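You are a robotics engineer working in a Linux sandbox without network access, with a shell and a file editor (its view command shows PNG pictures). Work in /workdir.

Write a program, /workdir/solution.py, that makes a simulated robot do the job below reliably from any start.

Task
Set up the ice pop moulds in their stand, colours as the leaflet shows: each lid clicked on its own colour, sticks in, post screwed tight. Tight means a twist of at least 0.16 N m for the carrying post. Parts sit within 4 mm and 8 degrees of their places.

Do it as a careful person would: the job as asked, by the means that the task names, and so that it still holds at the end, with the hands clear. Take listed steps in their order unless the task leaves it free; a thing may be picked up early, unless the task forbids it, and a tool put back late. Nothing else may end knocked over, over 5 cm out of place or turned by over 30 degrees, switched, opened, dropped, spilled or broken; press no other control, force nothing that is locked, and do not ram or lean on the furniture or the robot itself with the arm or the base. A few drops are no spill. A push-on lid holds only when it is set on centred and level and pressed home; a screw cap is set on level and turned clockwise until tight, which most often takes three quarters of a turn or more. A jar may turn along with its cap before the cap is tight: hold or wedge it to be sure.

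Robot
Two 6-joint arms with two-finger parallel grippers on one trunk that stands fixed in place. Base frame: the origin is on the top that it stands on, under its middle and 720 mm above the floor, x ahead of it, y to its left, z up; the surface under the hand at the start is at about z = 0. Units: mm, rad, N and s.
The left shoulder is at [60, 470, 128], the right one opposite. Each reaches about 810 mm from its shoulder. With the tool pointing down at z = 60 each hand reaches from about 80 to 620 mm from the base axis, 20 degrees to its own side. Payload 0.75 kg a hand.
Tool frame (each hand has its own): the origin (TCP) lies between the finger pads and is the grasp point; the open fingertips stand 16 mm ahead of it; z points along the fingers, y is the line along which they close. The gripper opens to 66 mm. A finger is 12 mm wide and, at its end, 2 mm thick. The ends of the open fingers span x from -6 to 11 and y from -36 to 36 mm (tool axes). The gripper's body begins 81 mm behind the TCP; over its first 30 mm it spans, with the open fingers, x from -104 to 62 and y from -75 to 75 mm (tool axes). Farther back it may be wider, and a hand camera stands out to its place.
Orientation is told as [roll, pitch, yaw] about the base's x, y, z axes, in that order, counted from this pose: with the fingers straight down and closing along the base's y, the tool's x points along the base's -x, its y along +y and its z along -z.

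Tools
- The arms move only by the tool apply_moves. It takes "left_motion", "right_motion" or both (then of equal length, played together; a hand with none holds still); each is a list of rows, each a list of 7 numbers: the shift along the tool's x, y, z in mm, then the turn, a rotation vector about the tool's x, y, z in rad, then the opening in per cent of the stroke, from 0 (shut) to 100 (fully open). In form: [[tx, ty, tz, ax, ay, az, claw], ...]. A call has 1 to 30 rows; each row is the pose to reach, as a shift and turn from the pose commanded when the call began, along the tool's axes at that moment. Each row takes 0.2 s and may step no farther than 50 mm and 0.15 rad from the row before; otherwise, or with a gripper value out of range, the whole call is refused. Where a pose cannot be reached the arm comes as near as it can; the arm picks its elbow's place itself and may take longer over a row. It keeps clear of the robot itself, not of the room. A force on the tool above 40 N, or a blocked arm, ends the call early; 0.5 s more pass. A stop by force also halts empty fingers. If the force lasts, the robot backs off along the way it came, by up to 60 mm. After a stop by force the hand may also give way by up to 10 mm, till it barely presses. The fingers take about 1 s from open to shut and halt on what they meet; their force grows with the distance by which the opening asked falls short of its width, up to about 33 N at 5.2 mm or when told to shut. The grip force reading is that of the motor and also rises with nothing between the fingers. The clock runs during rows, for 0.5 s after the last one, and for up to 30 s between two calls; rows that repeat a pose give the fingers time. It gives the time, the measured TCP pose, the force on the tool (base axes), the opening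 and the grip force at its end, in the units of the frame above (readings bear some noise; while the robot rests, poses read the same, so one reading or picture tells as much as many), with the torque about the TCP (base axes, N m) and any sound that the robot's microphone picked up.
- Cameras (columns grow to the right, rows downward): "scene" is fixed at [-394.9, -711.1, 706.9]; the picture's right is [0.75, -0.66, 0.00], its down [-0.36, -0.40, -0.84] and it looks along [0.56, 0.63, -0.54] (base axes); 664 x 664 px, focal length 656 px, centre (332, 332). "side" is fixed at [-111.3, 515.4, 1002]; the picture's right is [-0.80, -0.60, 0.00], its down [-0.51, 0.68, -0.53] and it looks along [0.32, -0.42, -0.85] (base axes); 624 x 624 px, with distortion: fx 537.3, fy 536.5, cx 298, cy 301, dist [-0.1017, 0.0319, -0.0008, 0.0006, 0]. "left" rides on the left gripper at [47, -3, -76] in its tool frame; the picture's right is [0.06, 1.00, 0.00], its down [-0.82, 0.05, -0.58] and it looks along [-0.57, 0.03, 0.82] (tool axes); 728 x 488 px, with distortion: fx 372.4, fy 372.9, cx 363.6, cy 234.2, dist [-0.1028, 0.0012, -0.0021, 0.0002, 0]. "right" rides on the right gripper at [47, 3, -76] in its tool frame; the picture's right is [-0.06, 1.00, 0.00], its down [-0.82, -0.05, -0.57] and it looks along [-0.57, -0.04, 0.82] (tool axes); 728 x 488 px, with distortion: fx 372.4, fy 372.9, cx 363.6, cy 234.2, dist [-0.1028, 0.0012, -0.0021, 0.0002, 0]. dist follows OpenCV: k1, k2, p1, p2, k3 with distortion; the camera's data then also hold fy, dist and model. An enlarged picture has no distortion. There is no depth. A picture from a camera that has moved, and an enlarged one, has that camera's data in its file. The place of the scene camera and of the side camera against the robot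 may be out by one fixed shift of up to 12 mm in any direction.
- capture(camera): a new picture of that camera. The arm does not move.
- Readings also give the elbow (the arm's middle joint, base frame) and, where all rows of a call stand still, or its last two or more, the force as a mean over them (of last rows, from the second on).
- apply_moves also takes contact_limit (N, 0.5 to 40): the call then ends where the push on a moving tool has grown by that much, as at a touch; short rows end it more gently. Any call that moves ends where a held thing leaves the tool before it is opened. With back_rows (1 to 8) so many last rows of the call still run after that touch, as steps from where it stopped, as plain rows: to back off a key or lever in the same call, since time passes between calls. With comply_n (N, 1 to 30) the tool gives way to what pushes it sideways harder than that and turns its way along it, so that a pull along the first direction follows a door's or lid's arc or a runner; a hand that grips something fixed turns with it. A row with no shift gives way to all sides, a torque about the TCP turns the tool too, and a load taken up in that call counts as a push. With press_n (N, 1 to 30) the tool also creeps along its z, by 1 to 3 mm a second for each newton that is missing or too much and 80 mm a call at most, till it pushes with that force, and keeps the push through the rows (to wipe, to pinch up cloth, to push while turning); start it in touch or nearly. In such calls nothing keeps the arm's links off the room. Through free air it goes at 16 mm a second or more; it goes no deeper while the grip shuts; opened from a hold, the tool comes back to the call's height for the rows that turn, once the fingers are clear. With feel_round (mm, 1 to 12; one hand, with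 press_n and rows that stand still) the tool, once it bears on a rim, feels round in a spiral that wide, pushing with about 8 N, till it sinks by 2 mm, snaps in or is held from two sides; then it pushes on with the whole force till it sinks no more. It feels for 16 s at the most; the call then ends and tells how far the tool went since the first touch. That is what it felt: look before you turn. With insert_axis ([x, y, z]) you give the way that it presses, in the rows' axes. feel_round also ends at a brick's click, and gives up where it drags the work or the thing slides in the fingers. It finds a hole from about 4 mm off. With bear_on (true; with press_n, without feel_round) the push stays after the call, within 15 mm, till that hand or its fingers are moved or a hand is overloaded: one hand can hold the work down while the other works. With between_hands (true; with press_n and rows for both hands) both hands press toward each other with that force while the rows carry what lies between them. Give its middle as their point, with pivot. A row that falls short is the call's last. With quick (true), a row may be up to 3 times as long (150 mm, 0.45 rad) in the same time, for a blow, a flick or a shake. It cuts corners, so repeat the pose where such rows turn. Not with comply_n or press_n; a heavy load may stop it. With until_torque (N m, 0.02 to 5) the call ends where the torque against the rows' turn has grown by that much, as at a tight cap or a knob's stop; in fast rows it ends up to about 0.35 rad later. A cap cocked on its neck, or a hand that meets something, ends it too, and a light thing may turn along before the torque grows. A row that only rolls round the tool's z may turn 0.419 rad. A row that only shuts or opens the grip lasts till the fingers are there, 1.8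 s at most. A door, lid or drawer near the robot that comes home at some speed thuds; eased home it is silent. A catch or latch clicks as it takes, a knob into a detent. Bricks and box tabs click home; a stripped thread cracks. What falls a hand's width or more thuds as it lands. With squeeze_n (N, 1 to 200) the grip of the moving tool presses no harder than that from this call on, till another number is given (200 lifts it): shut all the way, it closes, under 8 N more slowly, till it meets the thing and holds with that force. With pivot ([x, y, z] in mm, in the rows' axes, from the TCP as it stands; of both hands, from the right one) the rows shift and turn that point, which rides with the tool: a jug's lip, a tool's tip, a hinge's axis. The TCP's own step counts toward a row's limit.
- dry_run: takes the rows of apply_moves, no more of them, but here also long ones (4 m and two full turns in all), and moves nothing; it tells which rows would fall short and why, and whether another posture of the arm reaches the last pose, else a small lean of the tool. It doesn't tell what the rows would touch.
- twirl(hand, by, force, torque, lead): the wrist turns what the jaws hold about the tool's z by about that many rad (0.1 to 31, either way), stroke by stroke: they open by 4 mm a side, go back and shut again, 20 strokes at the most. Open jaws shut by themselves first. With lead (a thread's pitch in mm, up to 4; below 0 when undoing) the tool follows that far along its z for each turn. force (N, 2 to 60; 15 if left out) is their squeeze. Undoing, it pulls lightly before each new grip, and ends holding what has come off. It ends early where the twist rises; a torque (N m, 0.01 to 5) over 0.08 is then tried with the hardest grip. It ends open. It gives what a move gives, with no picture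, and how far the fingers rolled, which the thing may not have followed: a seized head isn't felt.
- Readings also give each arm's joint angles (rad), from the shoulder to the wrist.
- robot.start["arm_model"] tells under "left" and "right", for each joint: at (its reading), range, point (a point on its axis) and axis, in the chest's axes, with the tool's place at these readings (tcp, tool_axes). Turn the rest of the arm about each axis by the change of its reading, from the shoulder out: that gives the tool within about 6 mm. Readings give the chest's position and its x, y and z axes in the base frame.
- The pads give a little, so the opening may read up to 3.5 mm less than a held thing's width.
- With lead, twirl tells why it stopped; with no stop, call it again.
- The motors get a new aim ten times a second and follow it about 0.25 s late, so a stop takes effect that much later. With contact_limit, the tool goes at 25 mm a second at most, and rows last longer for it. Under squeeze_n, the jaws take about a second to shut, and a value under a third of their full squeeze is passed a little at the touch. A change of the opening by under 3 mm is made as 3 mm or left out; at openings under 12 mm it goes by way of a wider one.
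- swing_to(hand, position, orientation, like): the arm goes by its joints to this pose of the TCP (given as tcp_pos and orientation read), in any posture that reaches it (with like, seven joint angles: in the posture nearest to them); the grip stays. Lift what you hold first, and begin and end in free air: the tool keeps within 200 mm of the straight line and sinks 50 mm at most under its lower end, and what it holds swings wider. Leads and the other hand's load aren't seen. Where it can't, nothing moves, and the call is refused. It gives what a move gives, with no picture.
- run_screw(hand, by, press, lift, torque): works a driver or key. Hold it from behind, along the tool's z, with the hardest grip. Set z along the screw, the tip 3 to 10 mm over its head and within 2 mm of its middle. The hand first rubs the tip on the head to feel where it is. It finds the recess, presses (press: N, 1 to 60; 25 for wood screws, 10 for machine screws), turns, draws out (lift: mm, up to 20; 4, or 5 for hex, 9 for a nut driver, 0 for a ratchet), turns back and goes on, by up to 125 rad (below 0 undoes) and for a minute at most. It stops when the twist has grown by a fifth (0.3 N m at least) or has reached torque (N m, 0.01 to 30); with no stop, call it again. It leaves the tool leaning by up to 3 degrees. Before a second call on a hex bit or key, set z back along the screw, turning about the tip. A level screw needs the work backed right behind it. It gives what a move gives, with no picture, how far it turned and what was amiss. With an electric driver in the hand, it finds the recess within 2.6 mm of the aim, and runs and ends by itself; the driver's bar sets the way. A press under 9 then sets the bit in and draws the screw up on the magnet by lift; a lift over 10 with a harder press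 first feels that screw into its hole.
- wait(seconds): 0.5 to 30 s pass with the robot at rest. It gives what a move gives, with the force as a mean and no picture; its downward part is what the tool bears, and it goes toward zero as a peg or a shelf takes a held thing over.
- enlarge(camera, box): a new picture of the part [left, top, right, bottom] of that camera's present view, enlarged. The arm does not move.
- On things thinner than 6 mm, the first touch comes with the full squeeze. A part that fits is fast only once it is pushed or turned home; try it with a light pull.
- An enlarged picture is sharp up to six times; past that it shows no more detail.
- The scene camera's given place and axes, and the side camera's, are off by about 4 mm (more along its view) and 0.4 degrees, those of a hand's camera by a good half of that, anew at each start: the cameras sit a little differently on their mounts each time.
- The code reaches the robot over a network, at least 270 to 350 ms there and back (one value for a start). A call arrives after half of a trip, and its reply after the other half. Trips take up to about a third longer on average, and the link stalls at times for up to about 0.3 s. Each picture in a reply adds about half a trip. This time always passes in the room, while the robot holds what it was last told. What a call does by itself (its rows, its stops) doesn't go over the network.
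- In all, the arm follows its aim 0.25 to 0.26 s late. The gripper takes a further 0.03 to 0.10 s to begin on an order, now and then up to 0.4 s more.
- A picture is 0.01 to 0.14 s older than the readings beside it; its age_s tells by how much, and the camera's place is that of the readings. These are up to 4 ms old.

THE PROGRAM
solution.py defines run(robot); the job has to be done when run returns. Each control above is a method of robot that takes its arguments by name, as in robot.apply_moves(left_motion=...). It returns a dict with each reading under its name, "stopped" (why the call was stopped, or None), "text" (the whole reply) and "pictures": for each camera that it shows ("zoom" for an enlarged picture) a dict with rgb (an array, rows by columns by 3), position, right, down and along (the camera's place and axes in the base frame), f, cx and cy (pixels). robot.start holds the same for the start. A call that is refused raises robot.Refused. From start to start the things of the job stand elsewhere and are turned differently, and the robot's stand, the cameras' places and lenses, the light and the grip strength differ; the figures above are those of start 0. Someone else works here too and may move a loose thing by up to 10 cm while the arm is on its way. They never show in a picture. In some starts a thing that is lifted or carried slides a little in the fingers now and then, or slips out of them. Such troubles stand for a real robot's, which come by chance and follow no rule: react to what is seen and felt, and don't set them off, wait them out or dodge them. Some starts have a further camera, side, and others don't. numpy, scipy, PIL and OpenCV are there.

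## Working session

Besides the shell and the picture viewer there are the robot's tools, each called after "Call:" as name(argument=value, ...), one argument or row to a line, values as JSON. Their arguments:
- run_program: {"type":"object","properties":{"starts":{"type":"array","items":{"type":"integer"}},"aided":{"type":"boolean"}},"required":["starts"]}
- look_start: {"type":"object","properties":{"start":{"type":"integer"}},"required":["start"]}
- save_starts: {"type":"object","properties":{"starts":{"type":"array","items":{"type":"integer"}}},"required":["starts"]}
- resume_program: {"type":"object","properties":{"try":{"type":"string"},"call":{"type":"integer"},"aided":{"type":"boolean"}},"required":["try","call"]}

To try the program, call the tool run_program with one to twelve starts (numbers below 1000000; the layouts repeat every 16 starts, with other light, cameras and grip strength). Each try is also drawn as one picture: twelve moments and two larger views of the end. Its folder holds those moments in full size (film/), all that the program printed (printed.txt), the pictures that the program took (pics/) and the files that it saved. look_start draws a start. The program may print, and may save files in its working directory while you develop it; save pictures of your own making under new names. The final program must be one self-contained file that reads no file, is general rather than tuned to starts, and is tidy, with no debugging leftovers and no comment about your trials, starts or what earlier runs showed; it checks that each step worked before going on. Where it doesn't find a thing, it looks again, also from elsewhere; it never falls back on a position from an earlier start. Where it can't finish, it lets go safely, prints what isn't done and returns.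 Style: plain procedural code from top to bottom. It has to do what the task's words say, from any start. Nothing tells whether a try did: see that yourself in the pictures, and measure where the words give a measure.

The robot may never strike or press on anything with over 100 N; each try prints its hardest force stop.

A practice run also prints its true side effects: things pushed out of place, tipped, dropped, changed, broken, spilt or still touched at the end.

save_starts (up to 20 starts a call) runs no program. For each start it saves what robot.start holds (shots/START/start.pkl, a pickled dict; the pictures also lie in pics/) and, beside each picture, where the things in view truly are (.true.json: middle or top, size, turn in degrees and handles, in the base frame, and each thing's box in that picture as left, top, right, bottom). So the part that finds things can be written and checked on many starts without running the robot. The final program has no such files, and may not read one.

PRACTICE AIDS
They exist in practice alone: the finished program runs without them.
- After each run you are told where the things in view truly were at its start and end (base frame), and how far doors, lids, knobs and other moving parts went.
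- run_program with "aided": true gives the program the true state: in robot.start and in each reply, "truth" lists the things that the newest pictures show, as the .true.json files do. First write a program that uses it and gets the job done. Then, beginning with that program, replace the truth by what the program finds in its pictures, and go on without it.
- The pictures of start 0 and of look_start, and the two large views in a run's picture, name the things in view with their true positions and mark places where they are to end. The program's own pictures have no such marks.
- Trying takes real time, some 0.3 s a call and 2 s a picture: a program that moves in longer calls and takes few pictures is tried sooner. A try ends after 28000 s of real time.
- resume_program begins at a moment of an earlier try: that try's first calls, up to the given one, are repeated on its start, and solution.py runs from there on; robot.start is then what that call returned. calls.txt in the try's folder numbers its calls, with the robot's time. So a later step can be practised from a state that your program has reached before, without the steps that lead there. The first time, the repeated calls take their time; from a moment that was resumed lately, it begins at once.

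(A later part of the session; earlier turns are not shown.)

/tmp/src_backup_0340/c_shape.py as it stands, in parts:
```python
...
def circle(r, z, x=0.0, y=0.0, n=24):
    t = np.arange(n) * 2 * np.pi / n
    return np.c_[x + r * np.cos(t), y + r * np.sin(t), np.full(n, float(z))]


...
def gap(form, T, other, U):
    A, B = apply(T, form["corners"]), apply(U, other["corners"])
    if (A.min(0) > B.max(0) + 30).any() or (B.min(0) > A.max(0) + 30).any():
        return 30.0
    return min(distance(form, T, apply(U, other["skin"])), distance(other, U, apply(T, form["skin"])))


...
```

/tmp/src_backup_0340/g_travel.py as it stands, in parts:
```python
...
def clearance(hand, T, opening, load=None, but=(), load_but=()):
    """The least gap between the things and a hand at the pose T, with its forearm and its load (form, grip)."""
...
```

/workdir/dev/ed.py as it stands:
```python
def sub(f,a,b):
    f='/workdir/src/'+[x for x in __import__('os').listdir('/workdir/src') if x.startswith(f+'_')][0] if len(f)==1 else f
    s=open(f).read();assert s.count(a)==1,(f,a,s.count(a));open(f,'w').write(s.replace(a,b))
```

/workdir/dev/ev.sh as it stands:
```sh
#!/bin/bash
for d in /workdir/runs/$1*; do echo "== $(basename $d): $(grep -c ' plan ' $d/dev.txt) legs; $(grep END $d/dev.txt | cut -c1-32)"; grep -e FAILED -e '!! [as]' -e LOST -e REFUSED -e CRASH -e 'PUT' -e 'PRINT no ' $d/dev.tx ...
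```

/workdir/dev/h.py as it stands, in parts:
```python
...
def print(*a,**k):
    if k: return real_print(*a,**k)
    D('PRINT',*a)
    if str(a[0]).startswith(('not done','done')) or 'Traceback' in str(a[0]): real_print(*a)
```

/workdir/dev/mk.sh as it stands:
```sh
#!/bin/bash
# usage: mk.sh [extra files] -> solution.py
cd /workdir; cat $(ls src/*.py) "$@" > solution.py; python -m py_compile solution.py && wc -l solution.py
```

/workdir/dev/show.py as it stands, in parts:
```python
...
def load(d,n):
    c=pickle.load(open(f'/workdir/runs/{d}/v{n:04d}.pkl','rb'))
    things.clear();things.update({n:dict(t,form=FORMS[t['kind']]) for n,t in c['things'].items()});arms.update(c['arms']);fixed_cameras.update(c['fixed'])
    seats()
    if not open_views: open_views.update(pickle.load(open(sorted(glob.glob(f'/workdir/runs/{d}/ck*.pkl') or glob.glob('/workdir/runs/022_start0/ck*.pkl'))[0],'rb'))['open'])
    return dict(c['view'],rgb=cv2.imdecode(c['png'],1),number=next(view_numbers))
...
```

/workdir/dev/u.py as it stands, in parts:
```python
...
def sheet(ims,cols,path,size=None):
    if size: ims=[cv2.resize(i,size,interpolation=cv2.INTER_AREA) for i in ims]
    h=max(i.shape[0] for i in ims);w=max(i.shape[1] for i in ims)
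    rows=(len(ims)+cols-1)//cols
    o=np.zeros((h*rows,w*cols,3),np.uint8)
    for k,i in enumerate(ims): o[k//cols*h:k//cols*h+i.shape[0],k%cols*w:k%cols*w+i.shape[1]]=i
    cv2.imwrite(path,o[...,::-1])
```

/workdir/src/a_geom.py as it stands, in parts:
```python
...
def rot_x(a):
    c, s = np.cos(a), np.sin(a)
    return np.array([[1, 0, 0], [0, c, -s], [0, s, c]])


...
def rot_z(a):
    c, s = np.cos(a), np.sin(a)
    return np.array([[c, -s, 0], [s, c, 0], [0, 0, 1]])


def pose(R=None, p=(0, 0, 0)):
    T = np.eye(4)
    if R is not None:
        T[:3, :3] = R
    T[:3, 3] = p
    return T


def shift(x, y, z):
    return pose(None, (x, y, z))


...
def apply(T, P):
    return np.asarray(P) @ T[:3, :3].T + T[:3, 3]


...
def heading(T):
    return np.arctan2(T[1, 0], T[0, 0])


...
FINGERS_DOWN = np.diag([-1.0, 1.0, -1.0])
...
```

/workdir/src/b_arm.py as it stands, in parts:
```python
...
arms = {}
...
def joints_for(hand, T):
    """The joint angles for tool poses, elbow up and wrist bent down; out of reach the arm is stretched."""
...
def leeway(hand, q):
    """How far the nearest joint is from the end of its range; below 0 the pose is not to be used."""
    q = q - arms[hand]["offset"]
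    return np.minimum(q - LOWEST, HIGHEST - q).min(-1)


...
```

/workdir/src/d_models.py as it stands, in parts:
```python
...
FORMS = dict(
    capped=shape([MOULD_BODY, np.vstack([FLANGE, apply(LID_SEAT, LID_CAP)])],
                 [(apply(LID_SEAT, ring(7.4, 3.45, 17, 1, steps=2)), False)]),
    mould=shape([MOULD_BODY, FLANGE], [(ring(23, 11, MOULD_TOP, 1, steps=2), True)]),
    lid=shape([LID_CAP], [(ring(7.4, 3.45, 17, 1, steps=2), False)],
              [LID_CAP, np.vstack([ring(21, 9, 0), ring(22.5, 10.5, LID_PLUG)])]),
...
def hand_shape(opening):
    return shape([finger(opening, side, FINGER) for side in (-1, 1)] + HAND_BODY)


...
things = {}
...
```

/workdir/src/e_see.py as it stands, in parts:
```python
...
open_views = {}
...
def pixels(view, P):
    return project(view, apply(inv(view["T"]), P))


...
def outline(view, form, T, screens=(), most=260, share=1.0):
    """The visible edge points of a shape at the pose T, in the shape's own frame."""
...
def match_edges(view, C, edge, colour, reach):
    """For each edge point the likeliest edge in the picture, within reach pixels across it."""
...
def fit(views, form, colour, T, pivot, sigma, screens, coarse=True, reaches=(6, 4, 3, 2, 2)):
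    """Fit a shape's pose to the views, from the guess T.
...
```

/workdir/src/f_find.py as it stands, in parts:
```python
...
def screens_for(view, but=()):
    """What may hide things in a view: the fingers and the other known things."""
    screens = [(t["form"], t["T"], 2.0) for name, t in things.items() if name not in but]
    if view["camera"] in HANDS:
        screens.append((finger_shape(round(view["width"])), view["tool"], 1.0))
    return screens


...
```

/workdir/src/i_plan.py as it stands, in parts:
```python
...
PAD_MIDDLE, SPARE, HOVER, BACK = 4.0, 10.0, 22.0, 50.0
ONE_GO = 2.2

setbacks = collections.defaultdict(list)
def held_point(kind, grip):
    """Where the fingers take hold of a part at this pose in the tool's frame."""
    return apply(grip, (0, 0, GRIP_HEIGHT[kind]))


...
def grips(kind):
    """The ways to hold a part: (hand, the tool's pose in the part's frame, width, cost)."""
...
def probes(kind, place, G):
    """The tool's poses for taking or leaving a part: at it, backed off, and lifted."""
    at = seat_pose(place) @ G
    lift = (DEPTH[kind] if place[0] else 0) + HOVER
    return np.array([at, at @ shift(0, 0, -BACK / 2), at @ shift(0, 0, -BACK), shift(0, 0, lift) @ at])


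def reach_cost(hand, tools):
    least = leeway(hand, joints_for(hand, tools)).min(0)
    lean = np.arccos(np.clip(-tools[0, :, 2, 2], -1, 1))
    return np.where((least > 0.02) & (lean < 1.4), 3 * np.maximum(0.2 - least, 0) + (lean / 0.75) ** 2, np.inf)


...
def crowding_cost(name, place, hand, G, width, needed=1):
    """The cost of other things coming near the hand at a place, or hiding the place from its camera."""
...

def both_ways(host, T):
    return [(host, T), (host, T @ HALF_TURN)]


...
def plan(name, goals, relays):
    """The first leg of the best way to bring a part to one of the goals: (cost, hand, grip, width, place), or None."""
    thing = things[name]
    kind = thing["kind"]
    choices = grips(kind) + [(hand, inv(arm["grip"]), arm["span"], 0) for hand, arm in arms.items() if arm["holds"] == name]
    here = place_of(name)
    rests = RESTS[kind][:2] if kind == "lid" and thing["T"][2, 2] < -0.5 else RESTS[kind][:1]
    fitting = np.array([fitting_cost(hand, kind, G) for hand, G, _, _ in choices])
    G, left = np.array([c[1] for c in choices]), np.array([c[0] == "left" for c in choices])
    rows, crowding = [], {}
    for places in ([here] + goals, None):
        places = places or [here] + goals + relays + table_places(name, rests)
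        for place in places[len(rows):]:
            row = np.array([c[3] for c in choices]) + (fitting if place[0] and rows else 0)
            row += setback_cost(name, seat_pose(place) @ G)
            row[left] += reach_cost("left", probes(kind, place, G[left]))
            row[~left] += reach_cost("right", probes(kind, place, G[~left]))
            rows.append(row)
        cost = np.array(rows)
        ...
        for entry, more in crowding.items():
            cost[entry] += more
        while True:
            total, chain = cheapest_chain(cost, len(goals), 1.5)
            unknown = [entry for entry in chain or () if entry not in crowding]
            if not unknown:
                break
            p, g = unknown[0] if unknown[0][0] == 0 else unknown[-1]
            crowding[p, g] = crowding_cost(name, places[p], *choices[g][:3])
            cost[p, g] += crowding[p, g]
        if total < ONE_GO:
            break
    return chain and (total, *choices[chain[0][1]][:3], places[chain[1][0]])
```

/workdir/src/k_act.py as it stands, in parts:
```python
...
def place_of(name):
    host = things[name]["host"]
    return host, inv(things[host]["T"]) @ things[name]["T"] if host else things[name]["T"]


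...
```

View /workdir/v/a.png

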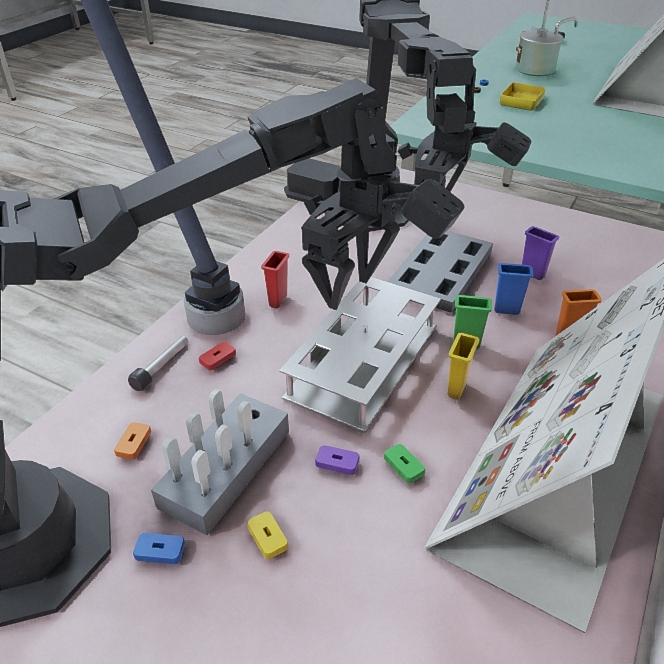

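```bash
cd /workdir; cat > dev/why.py <<'E'
exec(open('/workdir/dev/lib.py').read())
def gd(G): return f"{'xy'[int(abs(G[1,1])>.5)]}{np.degrees(np.arctan2(G[2,0],-G[2,2])):.0f}"
f=sys.argv[1];f=f if f.endswith('pkl') else sorted(glob.glob(f'/workdir/runs/{f}/ck*.pkl'))[0]
c=pickle.load(open(f,'rb'));things.update({n:dict(t,form=FORMS[t['kind']]) for n,t in c['things'].items()});arms.update(c['arms']);open_views.update(c['open'])
name=sys.argv[2];kind=things[name]['kind'];place=place_of(name)
for h,G,w,co in grips(kind):
    P=probes(kind,place,G);q=joints_for(h,P);lee=leeway(h,q)
    if lee.min()>-0.15 and P[0,2,2]<-0.2:
        cl={n:min(gap(hand_shape(round(w+10)),T,t['form'],t['T']) for T in P) for n,t in things.items() if n!=name}
        print(h,gd(G),'yaw',round(np.degrees(heading(P[0]@pose(FINGERS_DOWN)))),'lee',lee.round(2),q[lee.argmin()].round(1),{n:round(v) for n,v in cl.items() if v<5},round(min(clearance(h,T,w+10,None,[name]) for T in P),1))
E
python dev/why.py 036_start21 'blue lid'
```

```text
right x-57 yaw 112 lee [-0.07 -0.04 -0.02 -0.01] [-0.4  0.2  2.5  0.6  1.3 -2.9] {'robot': -12} -11.9
right x-45 yaw 112 lee [0.07 0.1  0.12 0.13] [-0.3  0.   2.6  0.6  1.2 -2.7] {'robot': -13} -13.3
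right x-34 yaw 112 lee [0.21 0.26 0.28 0.23] [-0.2 -0.1  2.6  0.5  1.1 -2.6] {'robot': -14} -13.8
right x-24 yaw 112 lee [0.17 0.23 0.28 0.21] [-0.1 -0.3  2.7  0.5  1.  -2.3] {'robot': -13} -13.5
right x-16 yaw 112 lee [0.16 0.21 0.26 0.2 ] [ 0.1 -0.3  2.7  0.3  0.9 -2.1] {'robot': -14} -14.1
right x-10 yaw 112 lee [0.15 0.2  0.25 0.19] [ 0.2 -0.4  2.7  0.2  0.9 -1.9] {'robot': -14} -14.2
right x-5 yaw 112 lee [0.14 0.19 0.25 0.19] [ 0.3 -0.4  2.7  0.1  0.8 -1.7] {'robot': -14} -13.8
right x0 yaw 112 lee [0.14 0.19 0.25 0.19] [ 0.4 -0.4  2.7 -0.   0.8 -1.5] {'robot': -13, 'stick 3': 2, 'stick 5': 2} -12.7
right x5 yaw 112 lee [0.15 0.2  0.25 0.19] [ 0.6 -0.4  2.7 -0.1  0.8 -1.3] {'robot': -13, 'stick 3': -5, 'stick 5': -5, 'stick 6': 2} -13.4
right x10 yaw 112 lee [0.15 0.2  0.26 0.2 ] [ 0.7 -0.4  2.7 -0.2  0.9 -1.1] {'robot': -14, 'stick 3': -6, 'stick 5': -11, 'stick 6': -6} -14.4
right x16 yaw 112 lee [0.17 0.22 0.28 0.21] [ 0.8 -0.3  2.7 -0.3  0.9 -1. ] {'robot': -14, 'block': 3, 'stick 3': -6, 'stick 5': -16, 'stick 6': -12} -16.3
right x24 yaw 112 lee [0.19 0.24 0.3  0.22] [ 0.9 -0.2  2.7 -0.4  1.  -0.7] {'robot': -13, 'block': -2, 'stick 3': -6, 'stick 5': -11, 'stick 6': -12} -13.3
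right x34 yaw 112 lee [0.23 0.28 0.34 0.25] [ 1.1 -0.1  2.6 -0.5  1.1 -0.5] {'robot': -11, 'block': -6, 'stick 3': -6, 'stick 4': -9, 'stick 5': -16, 'stick 6': -16} -16.4
right x45 yaw 113 lee [0.28 0.34 0.4  0.3 ] [ 1.2  0.1  2.6 -0.6  1.2 -0.4] {'robot': -10, 'block': -13, 'stick 1': 1, 'stick 2': 0, 'stick 3': -16, 'stick 4': -16, 'stick 5': -17, 'stick 6': -18} -17.6
right x57 yaw 113 lee [0.34 0.4  0.47 0.35] [ 1.2  0.3  2.5 -0.6  1.3 -0.3] {'robot': -6, 'block': -20, 'stick 1': -11, 'stick 2': 0, 'stick 3': -18, 'stick 4': -12, 'stick 5': -18, 'stick 6': -10} -99.6
right x70 yaw 113 lee [0.42 0.48 0.5  0.4 ] [ 1.3  0.4  2.4 -0.6  1.5 -0.2] {'robot': -4, 'block': -20, 'stick 1': -12, 'stick 2': 0, 'stick 3': -15, 'stick 4': -14, 'stick 5': -12, 'stick 6': -10, 'orange lid': -3} -199.8
right x-70 yaw -67 lee [-0.07 -0.04 -0.02 -0.02] [ 1.3  0.4  2.4 -0.6  1.4  3. ] {'robot': -5, 'block': -20, 'stick 1': -8, 'stick 2': 0, 'stick 3': -17, 'stick 4': -16, 'stick 5': -16, 'stick 6': -10} -38.3
right x-57 yaw -67 lee [0.03 0.06 0.08 0.09] [ 1.2  0.2  2.5 -0.6  1.3  2.9] {'robot': -7, 'block': -17, 'stick 1': -3, 'stick 2': 0, 'stick 3': -19, 'stick 4': -14, 'stick 5': -18, 'stick 6': -12} -19.0
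right x-45 yaw -67 lee [0.16 0.19 0.2  0.22] [ 1.2  0.   2.6 -0.6  1.2  2.7] {'robot': -10, 'block': -9, 'stick 2': 5, 'stick 3': -13, 'stick 4': -12, 'stick 5': -18, 'stick 6': -18} -18.4
right x-34 yaw -68 lee [0.22 0.27 0.33 0.25] [ 1.  -0.1  2.6 -0.5  1.1  2.6] {'robot': -12, 'block': -5, 'stick 3': 4, 'stick 4': 0, 'stick 5': -11, 'stick 6': -17} -16.7
right x-24 yaw -68 lee [0.18 0.24 0.29 0.22] [ 0.9 -0.3  2.7 -0.4  1.   2.4] {'robot': -14, 'block': 2, 'stick 5': -12, 'stick 6': -10} -13.7
right x-16 yaw -68 lee [0.16 0.21 0.27 0.2 ] [ 0.7 -0.3  2.7 -0.3  0.9  2.1] {'robot': -13, 'stick 5': -11, 'stick 6': 1} -13.5
right x-10 yaw -68 lee [0.15 0.2  0.26 0.19] [ 0.6 -0.4  2.7 -0.2  0.9  1.9] {'robot': -13, 'stick 5': -3} -13.2
right x-5 yaw -68 lee [0.15 0.2  0.25 0.19] [ 0.5 -0.4  2.7 -0.1  0.8  1.8] {'robot': -13} -13.1
right x0 yaw -68 lee [0.14 0.19 0.25 0.19] [ 0.4 -0.4  2.7 -0.   0.8  1.6] {'robot': -13} -12.7
right x5 yaw -68 lee [0.14 0.19 0.25 0.19] [ 0.3 -0.4  2.7  0.1  0.8  1.4] {'robot': -14} -13.9
right x10 yaw -68 lee [0.15 0.2  0.26 0.19] [ 0.2 -0.4  2.7  0.2  0.9  1.2] {'robot': -14} -14.0
right x16 yaw -68 lee [0.16 0.21 0.27 0.2 ] [ 0.  -0.3  2.7  0.3  0.9  1. ] {'robot': -14} -13.9
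right x24 yaw -68 lee [0.18 0.23 0.29 0.21] [-0.1 -0.2  2.7  0.4  1.   0.8] {'robot': -14} -14.3
right x34 yaw -68 lee [0.21 0.27 0.33 0.24] [-0.2 -0.1  2.6  0.5  1.1  0.6] {'robot': -13} -13.4
right x45 yaw -68 lee [0.26 0.32 0.38 0.28] [-0.4  0.1  2.6  0.6  1.2  0.4] {'robot': -13} -13.1
right x57 yaw -68 lee [0.32 0.38 0.45 0.33] [-0.4  0.2  2.5  0.6  1.3  0.3] {'robot': -11} -95.9
right x70 yaw -68 lee [0.4  0.46 0.52 0.39] [-0.5  0.4  2.5  0.6  1.5  0.2] {'robot': -7} -196.4
right y-24 yaw 23 lee [-0.11 -0.07 -0.02 -0.06] [ 0.4 -0.8  3.  -0.   0.5  0.1] {'robot': -27} -27.1
right y-16 yaw 22 lee [-0.02  0.02  0.07  0.03] [ 0.4 -0.6  2.9 -0.   0.6  0.1] {'robot': -11, 'stick 5': 1} -11.0
right y-10 yaw 22 lee [0.04 0.09 0.14 0.09] [ 0.4 -0.5  2.8 -0.   0.7  0. ] {'robot': -3, 'stick 5': -3} -3.1
right y-5 yaw 22 lee [0.1  0.15 0.2  0.15] [ 0.4 -0.5  2.8 -0.   0.8  0. ] {'robot': 3, 'stick 5': -4} -4.0
right y0 yaw 22 lee [0.16 0.2  0.26 0.2 ] [ 0.4 -0.4  2.7 -0.   0.8  0. ] {'stick 5': -4, 'stick 6': -2} -4.0
right y5 yaw 22 lee [0.21 0.26 0.32 0.25] [ 0.4 -0.3  2.6 -0.   0.9  0. ] {'block': 5, 'stick 5': -4, 'stick 6': -7} -6.7
right y10 yaw 22 lee [0.26 0.32 0.38 0.3 ] [ 0.4 -0.2  2.6 -0.   1.   0. ] {'block': 3, 'stick 5': -4, 'stick 6': -11} -10.6
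right y16 yaw 22 lee [0.33 0.38 0.45 0.36] [ 0.4 -0.1  2.5  0.   1.   0. ] {'block': 2, 'stick 5': 0, 'stick 6': -12} -11.8
right y24 yaw 22 lee [0.41 0.47 0.54 0.44] [ 0.4 -0.   2.4  0.   1.1  0. ] {'block': -2, 'stick 6': -18} -18.0
right y34 yaw 22 lee [0.51 0.58 0.61 0.53] [0.4 0.1 2.3 0.  1.3 0. ] {'block': -6, 'stick 6': -11} -10.9
right y45 yaw 22 lee [0.61 0.57 0.48 0.58] [0.4 0.3 2.1 0.  1.6 0. ] {'block': -10, 'stick 6': -4, 'yellow lid': -6} -9.8
right y57 yaw 22 lee [0.5  0.42 0.34 0.44] [0.4 0.4 2.  0.  1.7 0. ] {'block': -10, 'yellow lid': -16} -98.7
right y70 yaw 22 lee [0.35 0.27 0.19 0.29] [0.4 0.6 1.9 0.  1.9 0. ] {'block': -10, 'yellow lid': -17} -199.0
```

```bash
cd /workdir; cat > /tmp/e.py <<'E'
exec(open('/workdir/dev/ed.py').read())
sub('i','''def both_ways(''','''def roomiest_pick(name, hand, G, width):
    """The cost and pose of taking a part in a grip; a loose one may be taken askew, as it squares itself in the fingers."""
    kind, place = things[name]["kind"], place_of(name)
    best = crowding_cost(name, place, hand, G, width), G
    point = shift(*held_point(kind, inv(G)))
    for lean, turn in () if place[0] else ASKEW:
        cost = 6 * abs(lean) + 4 * abs(turn)
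        askew = G @ point @ pose(rot_x(lean) @ rot_z(turn)) @ inv(point)
        if cost < best[0] and reach_cost(hand, probes(kind, place, askew[None]))[0] < np.inf:
            best = min(best, (cost + crowding_cost(name, place, hand, askew, width), askew), key=lambda b: b[0])
    return best


def both_ways(''')
sub('i','''ONE_GO = 2.2
''','''ASKEW = [(lean, turn) for turn in (0, 0.22, -0.22) for lean in (0, 0.14, -0.14)][1:]
ONE_GO = 2.2
''')
sub('i','''    rows, crowding = [], {}
''','''    rows, crowding, picks = [], {}, list(G)
''')
sub('i','''            crowding[p, g] = crowding_cost(name, places[p], *choices[g][:3])
''','''            if p == 0:
                crowding[p, g], picks[g] = roomiest_pick(name, *choices[g][:3])
            else:
                crowding[p, g] = crowding_cost(name, places[p], *choices[g][:3])
''')
sub('i','''    return chain and (total, *choices[chain[0][1]][:3], places[chain[1][0]])
''','''    if chain:
        (_, g), (p, _) = chain[:2]
        return total, choices[g][0], picks[g], choices[g][2], places[p]
''')
E
python /tmp/e.py; python dev/virt.py 036_start34 036_start35 & python dev/virt.py 036_start21 036_start22; wait
```

```text
036_start21 19 30s pop:ry513.5 yem:ry240.6 pum:ly-100.1 orm:lx-161.2 blm:lx-160.7 rem:ly00.0 grm:ly00.0 rel:ly00.5 yel:ry00.5 grl:ry-162.1 pul:ry00.5 orl:ry0>2.5 orl:lx-51.0 bll:ry0>3.9 bll:lx-51.0 st1:ry0>2.0 st1:ly-160.5 st2:ry0>2.0 st2:ly-160.5 st3:rx10>3.5 st3:lx51.1 st4:rx100.9 st5:ry00.0 st6:ry00.0
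036_start22 19 31s pop:ly593.5 yem:ly0>1.5 yem:ry00.0 pum:ly0>1.6 pum:ry50.1 blm:lx-160.7 rem:ly00.0 grm:ly-100.1 orm:ly0>5.0 orm:rx-163.5 rel:ry-101.7 orl:rx-51.0 yel:ry00.5 grl:ry-50.7 bll:lx-51.1 pul:ry00.5 st1:rx0>3.5 st1:lx-161.2 st2:rx453.4 st3:rx50.9 st4:rx00.8 st5:ry00.0 st6:ry00.0
036_start34 19 30s pop:ry513.4 yem:ly-100.1 pum:ly00.0 orm:lx-160.7 blm:lx-160.7 rem:ly00.0 grm:ly00.0 rel:ry0>2.0 rel:ly00.5 yel:ry00.5 grl:ly00.5 pul:ry00.5 bll:ry0>2.5 bll:lx-51.0 orl:rx5>3.0 orl:lx-51.0 st1:ry0>1.5 st1:ly-50.0 st2:ry0>1.5 st2:ly-50.0 st3:ry0>2.5 st3:lx51.0 st4:ry0>2.4 st4:lx100.9 st5:ry50.0 st6:ry00.0
036_start35 19 35s pop:ly683.6 yem:ly0>1.5 yem:ry00.0 pum:ly0>1.6 pum:ry-100.1 blm:lx341.7 grm:ly00.0 orm:ly0>2.3 orm:rx-160.8 rem:lx573.6 rel:ry-101.5 yel:ry00.8 grl:ry-50.6 bll:rx-51.1 pul:ry00.5 orl:rx24>3.6 orl:rx-51.0 st1:rx0>3.7 st1:lx101.4 st2:rx453.3 st3:rx50.9 st4:rx00.8 st5:ry00.0 st6:ry00.0
```

```bash
cd /workdir; dev/mk.sh dev/h.py
```

```text
2267 solution.py
```

Call:
run_program(
  starts=[34,35,21,22],
)

```text
start 34: the program ran to its end; ended at 2175 s after 817 calls; force stops 0; side effects: none; picture: runs/037_start34/film.png
truly, at the start (base frame, mm): red mould middle [395.0, 516.0, 44.0], turned -53.0 degrees; pop stick middle [96.0, -141.0, 61.0], turned -78.0 degrees; orange mould middle [433.0, 239.0, 44.0], turned 59.0 degrees; pop stick middle [105.0, -185.0, 61.0], turned -78.0 degrees; yellow mould middle [409.0, 148.0, 44.0], turned -53.0 degrees; pop stick middle [114.0, -229.0, 61.0], turned -78.0 degrees; green mould middle [431.0, 346.0, 44.0], turned -107.0 degrees; pop stick middle [52.0, -150.0, 61.0], turned -78.0 degrees; blue mould middle [99.0, 238.0, 44.0], turned 123.0 degrees; pop stick middle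 [62.0, -194.0, 61.0], turned -78.0 degrees; purple mould middle [181.0, 364.0, 44.0], turned -114.0 degrees; pop stick middle [71.0, -238.0, 61.0], turned -78.0 degrees; red lid middle [533.0, -326.0, 9.0], turned 54.0 degrees; orange lid middle [163.0, -352.0, 9.0], turned 111.0 degrees; yellow lid middle [335.0, -317.0, 9.0], turned 87.0 degrees; green lid middle [404.0, 33.0, 9.0], turned 164.0 degrees
truly, at the end (base frame, mm): red mould middle [315.0, 156.0, 52.0], turned -90.0 degrees; pop stick middle [236.0, 155.0, 94.0], turned -89.0 degrees; orange mould middle [314.0, 70.0, 52.0], turned -90.0 degrees; pop stick middle [315.0, -15.0, 94.0], turned 92.0 degrees; yellow mould middle [315.0, -15.0, 52.0], turned -90.0 degrees; pop stick middle [314.0, 69.0, 94.0], turned 91.0 degrees; green mould middle [236.0, 154.0, 52.0], turned -90.0 degrees; pop stick middle [315.0, 156.0, 94.0], turned 88.0 degrees; blue mould middle [235.0, 69.0, 52.0], turned 90.0 degrees; pop stick middle [235.0, 69.0, 94.0], turned -90.0 degrees; purple mould middle [235.0, -15.0, 52.0], turned -90.0 degrees; pop stick middle [235.0, -15.0, 94.0], turned -92.0 degrees; red lid middle [315.0, 156.0, 98.0], turned 89.0 degrees; orange lid middle [314.0, 70.0, 98.0], turned -89.0 degrees; yellow lid middle [315.0, -15.0, 98.0], turned 90.0 degrees; green lid middle [236.0, 154.0, 98.0], turned 90.0 degrees
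done

start 35: the program ran to its end; ended at 1675 s after 684 calls; force stops 0; side effects: none; picture: runs/037_start35/film.png
truly, at the start (base frame, mm): red mould middle [314.0, 422.0, 13.0], turned -12.0 degrees; pop stick middle [263.0, -291.0, 61.0], turned -94.0 degrees; orange mould middle [394.0, 71.0, 44.0], turned -42.0 degrees; pop stick middle [260.0, -336.0, 61.0], turned -94.0 degrees; yellow mould middle [473.0, 320.0, 44.0], turned -11.0 degrees; pop stick middle [257.0, -381.0, 61.0], turned -94.0 degrees; green mould middle [402.0, 169.0, 44.0], turned 114.0 degrees; pop stick middle [220.0, -288.0, 61.0], turned -94.0 degrees; blue mould middle [171.0, 382.0, 44.0], turned 68.0 degrees; pop stick middle [216.0, -333.0, 61.0], turned -94.0 degrees; purple mould middle [98.0, 199.0, 44.0], turned -12.0 degrees; pop stick middle [213.0, -378.0, 61.0], turned -94.0 degrees; red lid middle [365.0, -289.0, 9.0], turned 65.0 degrees; orange lid middle [199.0, -470.0, 9.0], turned 63.0 degrees; yellow lid middle [29.0, -134.0, 9.0], turned -62.0 degrees; green lid middle [422.0, -491.0, 9.0], turned 180.0 degrees
truly, at the end (base frame, mm): red mould middle [315.0, 55.0, 52.0], turned -90.0 degrees; pop stick middle [235.0, 55.0, 94.0], turned 90.0 degrees; orange mould middle [316.0, -31.0, 52.0], turned 90.0 degrees; pop stick middle [315.0, -114.0, 94.0], turned 91.0 degrees; yellow mould middle [315.0, -114.0, 52.0], turned -90.0 degrees; pop stick middle [257.0, -381.0, 61.0], turned -94.0 degrees; green mould middle [235.0, 55.0, 52.0], turned 90.0 degrees; pop stick middle [316.0, 55.0, 94.0], turned -90.0 degrees; blue mould middle [235.0, -30.0, 52.0], turned -90.0 degrees; pop stick middle [235.0, -29.0, 94.0], turned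 -90.0 degrees; purple mould middle [236.0, -115.0, 52.0], turned -90.0 degrees; pop stick middle [236.0, -115.0, 94.0], turned 90.0 degrees; red lid middle [315.0, 55.0, 98.0], turned 90.0 degrees; orange lid middle [205.0, -469.0, 9.0], turned 75.0 degrees; yellow lid middle [315.0, -114.0, 98.0], turned -90.0 degrees; green lid middle [235.0, 55.0, 98.0], turned -90.0 degrees
not done: the orange lid is not clicked on; the orange lid has no stick

start 21: the program ran to its end; ended at 1924 s after 782 calls; force stops 0; side effects: none; picture: runs/037_start21/film.png
truly, at the start (base frame, mm): red mould middle [71.0, 87.0, 44.0], turned -82.0 degrees; pop stick middle [232.0, -235.0, 61.0], turned -90.0 degrees; orange mould middle [547.0, 235.0, 44.0], turned -146.0 degrees; pop stick middle [232.0, -280.0, 61.0], turned -90.0 degrees; yellow mould middle [427.0, 32.0, 44.0], turned -85.0 degrees; pop stick middle [232.0, -325.0, 61.0], turned -90.0 degrees; green mould middle [404.0, 137.0, 44.0], turned 19.0 degrees; pop stick middle [188.0, -235.0, 61.0], turned -90.0 degrees; blue mould middle [434.0, 256.0, 44.0], turned -160.0 degrees; pop stick middle [188.0, -280.0, 61.0], turned -90.0 degrees; purple mould middle [443.0, 386.0, 44.0], turned -13.0 degrees; pop stick middle [188.0, -325.0, 61.0], turned -90.0 degrees; red lid middle [71.0, -90.0, 9.0], turned -104.0 degrees; orange lid middle [73.0, -288.0, 9.0], turned 106.0 degrees; yellow lid middle [317.0, -322.0, 9.0], turned -30.0 degrees; green lid middle [417.0, -143.0, 9.0], turned 153.0 degrees
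truly, at the end (base frame, mm): red mould middle [315.0, 105.0, 52.0], turned 90.0 degrees; pop stick middle [235.0, 104.0, 94.0], turned 91.0 degrees; orange mould middle [315.0, 21.0, 52.0], turned 90.0 degrees; pop stick middle [235.0, 20.0, 94.0], turned 90.0 degrees; yellow mould middle [316.0, -65.0, 52.0], turned -90.0 degrees; pop stick middle [235.0, -65.0, 94.0], turned 88.0 degrees; green mould middle [235.0, 104.0, 52.0], turned 90.0 degrees; pop stick middle [315.0, 105.0, 94.0], turned 90.0 degrees; blue mould middle [235.0, 21.0, 52.0], turned 90.0 degrees; pop stick middle [315.0, 21.0, 94.0], turned -90.0 degrees; purple mould middle [235.0, -65.0, 52.0], turned -90.0 degrees; pop stick middle [316.0, -64.0, 94.0], turned 92.0 degrees; red lid middle [315.0, 105.0, 98.0], turned -90.0 degrees; orange lid middle [315.0, 21.0, 98.0], turned 90.0 degrees; yellow lid middle [316.0, -65.0, 98.0], turned -90.0 degrees; green lid middle [235.0, 104.0, 98.0], turned 90.0 degrees
done

start 22: the program ran to its end; ended at 1784 s after 706 calls; force stops 0; side effects: none; picture: runs/037_start22/film.png
truly, at the start (base frame, mm): red mould middle [497.0, 314.0, 44.0], turned 74.0 degrees; pop stick middle [224.0, -273.0, 61.0], turned -85.0 degrees; orange mould middle [68.0, 287.0, 44.0], turned 50.0 degrees; pop stick middle [228.0, -318.0, 61.0], turned -85.0 degrees; yellow mould middle [79.0, 188.0, 44.0], turned 148.0 degrees; pop stick middle [231.0, -363.0, 61.0], turned -85.0 degrees; green mould middle [166.0, 335.0, 44.0], turned -124.0 degrees; pop stick middle [180.0, -277.0, 61.0], turned -85.0 degrees; blue mould middle [451.0, 198.0, 44.0], turned -164.0 degrees; pop stick middle [184.0, -322.0, 61.0], turned -85.0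 degrees; purple mould middle [397.0, 109.0, 44.0], turned 88.0 degrees; pop stick middle [187.0, -367.0, 61.0], turned -85.0 degrees; red lid middle [363.0, -418.0, 9.0], turned 17.0 degrees; orange lid middle [398.0, -146.0, 9.0], turned 79.0 degrees; yellow lid middle [381.0, -338.0, 9.0], turned 100.0 degrees; green lid middle [374.0, -230.0, 9.0], turned 17.0 degrees
truly, at the end (base frame, mm): red mould middle [315.0, 55.0, 52.0], turned 90.0 degrees; pop stick middle [236.0, 55.0, 94.0], turned 90.0 degrees; orange mould middle [315.0, -29.0, 52.0], turned -90.0 degrees; pop stick middle [315.0, -115.0, 94.0], turned 90.0 degrees; yellow mould middle [315.0, -115.0, 52.0], turned 90.0 degrees; pop stick middle [231.0, -363.0, 61.0], turned -86.0 degrees; green mould middle [236.0, 55.0, 52.0], turned -90.0 degrees; pop stick middle [315.0, 55.0, 94.0], turned -87.0 degrees; blue mould middle [234.0, -31.0, 52.0], turned 90.0 degrees; pop stick middle [315.0, -29.0, 94.0], turned 91.0 degrees; purple mould middle [235.0, -115.0, 52.0], turned 90.0 degrees; pop stick middle [235.0, -115.0, 94.0], turned 93.0 degrees; red lid middle [315.0, 55.0, 98.0], turned -91.0 degrees; orange lid middle [315.0, -29.0, 98.0], turned 89.0 degrees; yellow lid middle [315.0, -115.0, 98.0], turned 90.0 degrees; green lid middle [236.0, 55.0, 98.0], turned 90.0 degrees
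not done: the blue lid is not clicked on; the blue lid has no stick
```

```bash
cd /workdir; dev/ev.sh 037
```

```text
== 037_start21: 29 legs; [782 1924] END real 1134s {'robo
[162 472]   !! apply_moves stopped in row 12 (left hand): the torque grew by the amount asked; the commanded pose is now the measured one {'
[430 1071] FAILED in pick the purple lid is not between the fingers
[434 1084] LOST purple lid False
[434 1084] FAILED in pick the purple lid is not where it was
[507 1259] FAILED in line_up the blue lid cannot be made out in the hand
[509 1266] FAILED in line_up the blue lid cannot be made out in the hand
[511 1273] FAILED in line_up the blue lid cannot be made out in the hand
== 037_start22: 33 legs; [706 1784] END real 1097s {'robo
[148 443]   !! apply_moves stopped in row 7 (right hand): the torque grew by the amount asked; the commanded pose is now the measured one {'
[234 651] FAILED in line_up the purple mould does not come to rest over its place
[508 1274] FAILED in line_up the blue lid cannot be made out in the hand
[510 1277] FAILED in line_up the blue lid cannot be made out in the hand
[512 1280] FAILED in line_up the blue lid cannot be made out in the hand
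[514 1285] FAILED in line_up the blue lid cannot be made out in the hand
[520 1307] FAILED in line_up the blue lid cannot be made out in the hand
[523 1316] FAILED in line_up the blue lid cannot be made out in the hand
[525 1324] FAILED in line_up the blue lid cannot be made out in the hand
[528 1333] FAILED in line_up the blue lid cannot be made out in the hand
[530 1338] FAILED in line_up the blue lid cannot be made out in the hand
[532 1343] FAILED in line_up the blue lid cannot be made out in the hand
[535 1353] FAILED in line_up the blue lid cannot be made out in the hand
[538 1363] FAILED in line_up the blue lid cannot be made out in the hand
[538 1363] PUT DOWN
[542 1376] FAILED in line_up the blue lid cannot be made out in the hand
[545 1385] FAILED in line_up the blue lid cannot be made out in the hand
[546 1388]   !! apply_moves stopped in row 2 (left hand): the force on the tool changed by as much as was asked; the commanded pose now lies
[549 1392] LOST blue lid True
== 037_start34: 30 legs; [817 2175] END real 1444s {'robo
[148 441]   !! apply_moves stopped in row 10 (left hand): the torque grew by the amount asked; the commanded pose is now the measured one {'
[301 774]   !! apply_moves stopped in row 10 (right hand): the held thing left the tool; the commanded pose is now the measured one {'heard'
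[302 776] LOST red lid True
[302 776] FAILED in send the red lid slipped out of the fingers
[344 910] FAILED in pick the fingers did not close on the green lid
[525 1444] FAILED in put the red lid did not go in
[525 1444] PUT DOWN
[526 1452]   !! apply_moves stopped in row 2 (right hand): the force on the tool changed by as much as was asked; the commanded pose now lie
[529 1457] LOST red lid True
[548 1515] FAILED in line_up the red lid cannot be made out in the hand
== 037_start35: 22 legs; [684 1675] END real 1060s {'robo
[152 422]   !! apply_moves stopped in row 9 (right hand): the torque grew by the amount asked; the commanded pose is now the measured one {'
[175 474]   !! apply_moves stopped in row 6 (left hand): the held thing left the tool; the commanded pose is now the measured one {'heard': 
[176 475] LOST yellow mould True
[176 475] FAILED in send the yellow mould slipped out of the fingers
[543 1323]   !! apply_moves stopped in row 7 (right hand): the held thing left the tool; the commanded pose is now the measured one {'stoppe
[544 1324] LOST orange lid True
[544 1324] FAILED in send the orange lid slipped out of the fingers
[551 1342] PRINT no hand can take the orange lid as it lies
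[551 1342] LOST orange lid True
[557 1360] PRINT no hand can take the orange lid as it lies
[557 1360] LOST orange lid True
[561 1371] PRINT no hand can take the orange lid as it lies
[561 1371] LOST orange lid True
```

```bash
cd /workdir; awk -F'[][ ]' '$2>=495 && $2<=514' runs/037_start22/dev.txt | grep -v -e CHECK -e PRINT | cut -c1-150; python dev/show.py 037_start22:508,520 037_start21:507 -c 3 -s 0.7
```

```text
[499 1254]     fit lid q0.57 n92 seen1.00 [ 1.6  0.5 -2.7] [ 1.7 -1.   1.2]
[501 1257]     fit lid q0.66 n150 seen1.00 [0.2 0.5 0.4] [ 0.4  1.6 -0.7]
[503 1262]   settle [-0.6  0.1  0.3] F [ 0.9  4.1 -2.8]
[504 1264]   jaws left 0 -> 55.1 33.6
[505 1266] line_up
[508 1274]     fit lid q0.60 n131 seen0.91 [ 1.6 -0.4 -1.9] [-1.5  0.2  2.1]
[508 1274]     fit lid q0.60 n128 seen0.91 [ 1.5  0.7 -1.6] [-1.2  1.4  2.5]
[508 1274]   load False [ 5.6  0.  26.3] axis [ -4.9  -0.  -57.1]
[508 1274] FAILED in line_up the blue lid cannot be made out in the hand
[508 1274] plan blue lid (236.0,-28.1,121.9|-89.4 t0.5) 1.3 left x-5 blue mould (237.7,-28.4,87.0|-89.5 t0.6)
[508 1274] line_up
[510 1277]     fit lid q0.61 n132 seen0.91 [ 1.6 -0.4 -1.9] [-1.5  0.1  2.1]
[510 1277]     fit lid q0.58 n128 seen0.94 [ 1.9  0.1 -2.9] [-1.5  1.9  2.4]
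[510 1277]   load False [ 5.6  0.  26.3] axis [ -4.9  -0.  -57.1]
[510 1277] FAILED in line_up the blue lid cannot be made out in the hand
[510 1277] plan blue lid (237.4,-28.0,117.4|-89.4 t0.3) 2.0 left x-5 blue mould (237.7,-28.4,87.0|-89.5 t0.6)
[510 1277] line_up
[512 1280]     fit lid q0.61 n133 seen0.91 [ 1.6 -0.4 -1.9] [-1.5  0.1  2.1]
[512 1280]     fit lid q0.60 n128 seen0.91 [ 1.8  0.3 -2.5] [-1.4  1.4  2.4]
[512 1280]   load False [ 5.6  0.  26.3] axis [ -4.9  -0.  -57.1]
[512 1280] FAILED in line_up the blue lid cannot be made out in the hand
[512 1280] plan blue lid (236.9,-29.0,117.3|-89.6 t0.4) 2.7 left x-5 blue mould (237.7,-28.4,87.0|-89.5 t0.6)
[512 1280] line_up
[514 1285]     fit lid q0.60 n131 seen0.91 [ 1.6 -0.4 -1.9] [-1.5  0.2  2.1]
[514 1285]     fit lid q0.59 n130 seen0.94 [ 1.9  0.1 -3. ] [-1.5  1.9  2.3]
[514 1285]   load False [ 5.6  0.  26.3] axis [ -4.9  -0.  -57.1]
[514 1285] FAILED in line_up the blue lid cannot be made out in the hand
[514 1285] plan blue lid (237.0,-29.0,116.8|-89.6 t0.4) 3.2 left x-5 None (110.0,-90.0,0.0|90.0 t0.0)
[514 1285] line_up
```

View /workdir/v/a.png

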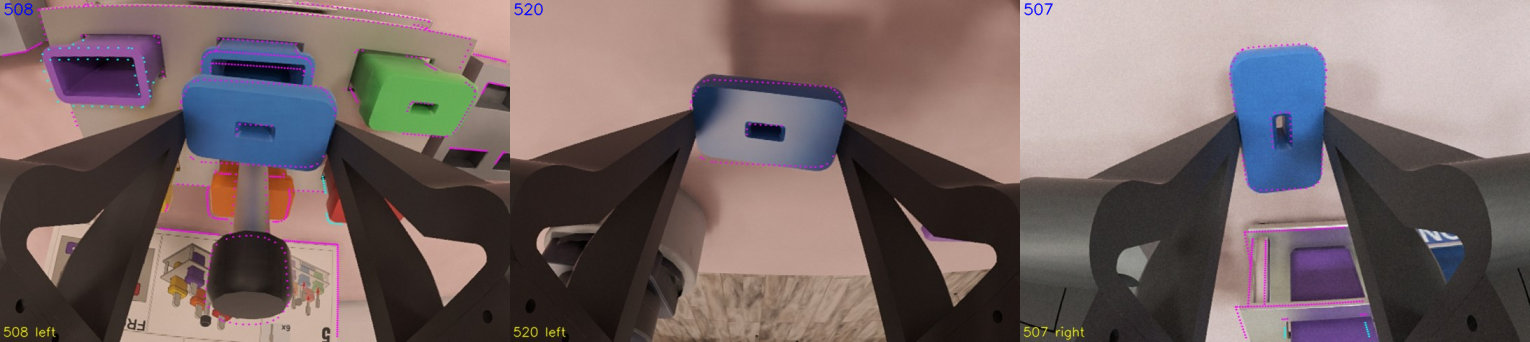

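```bash
cd /workdir; cat > dev/t24.py <<'E'
exec(open('/workdir/dev/show.py').read().split("if __name__")[0])
ims=[]
for a in sys.argv[1:]:
    d,n=a.split(':');v=load(d,int(n));arm=arms[v['camera']];name=arm['holds'];t=things[name]
    pivot=v['tool']@shift(*held_point(t['kind'],arm['grip']));sc=screens_for(v,[name])
    f=fit([v],t['form'],t['colour'],v['tool']@arm['grip'],pivot,np.array((1.2,.4,1.2,.012,.025,.012)),[sc])
    g=fit([v],t['form'],t['colour'],v['tool']@arm['grip'],pivot,np.array((3,3,3,.1,.1,.1)),[sc])
    print(a,round(f['quality'],2),f['x'][:3],np.degrees(f['x'][3:]),'free',round(g['quality'],2),g['x'][:3],np.degrees(g['x'][3:]))
    e=outline(v,t['form'],f['T'],sc);u,nn,w=match_edges(v,inv(v['T'])@f['T'],e,t['colour'],2);p=pixels(v,apply(f['T'],e['X']))
    c=p.mean(0).astype(int);x0,y0=max(c[0]-140,0),max(c[1]-120,0);S=2
    im=cv2.resize(v['rgb'][y0:y0+240,x0:x0+280].astype(np.uint8),None,fx=S,fy=S,interpolation=cv2.INTER_CUBIC)
    for q,uu,ww in zip(p,u,w):
        cv2.circle(im,tuple((((q-(x0,y0))+.5)*S*16).astype(int).tolist()),20,(255,0,0) if ww==0 else (255,255,0) if norm(uu-q)>1.3 else (0,255,0),-1,cv2.LINE_AA,4)
    ims.append(im)
sheet(ims,3,'/workdir/v/a.png')
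E
python dev/t24.py 037_start22:508 037_start22:520 037_start21:507
```

```text
037_start22:508 0.6 [ 1.59 -0.43 -1.91] [-1.54  0.24  2.13] free 0.83 [ 1.71 -0.6  -2.28] [-8.05  1.04  0.34]
037_start22:520 0.18 [-0.77  0.71 -0.29] [-0.46 -0.54  0.58] free 0.28 [ 0.08 -0.14  0.44] [-7.97 -1.4   0.19]
037_start21:507 0.63 [-0.45  0.08 -0.14] [ 0.94  0.12 -0.56] free 0.86 [-0.4  -0.1  -0.52] [ 7.33  0.63 -0.45]
```

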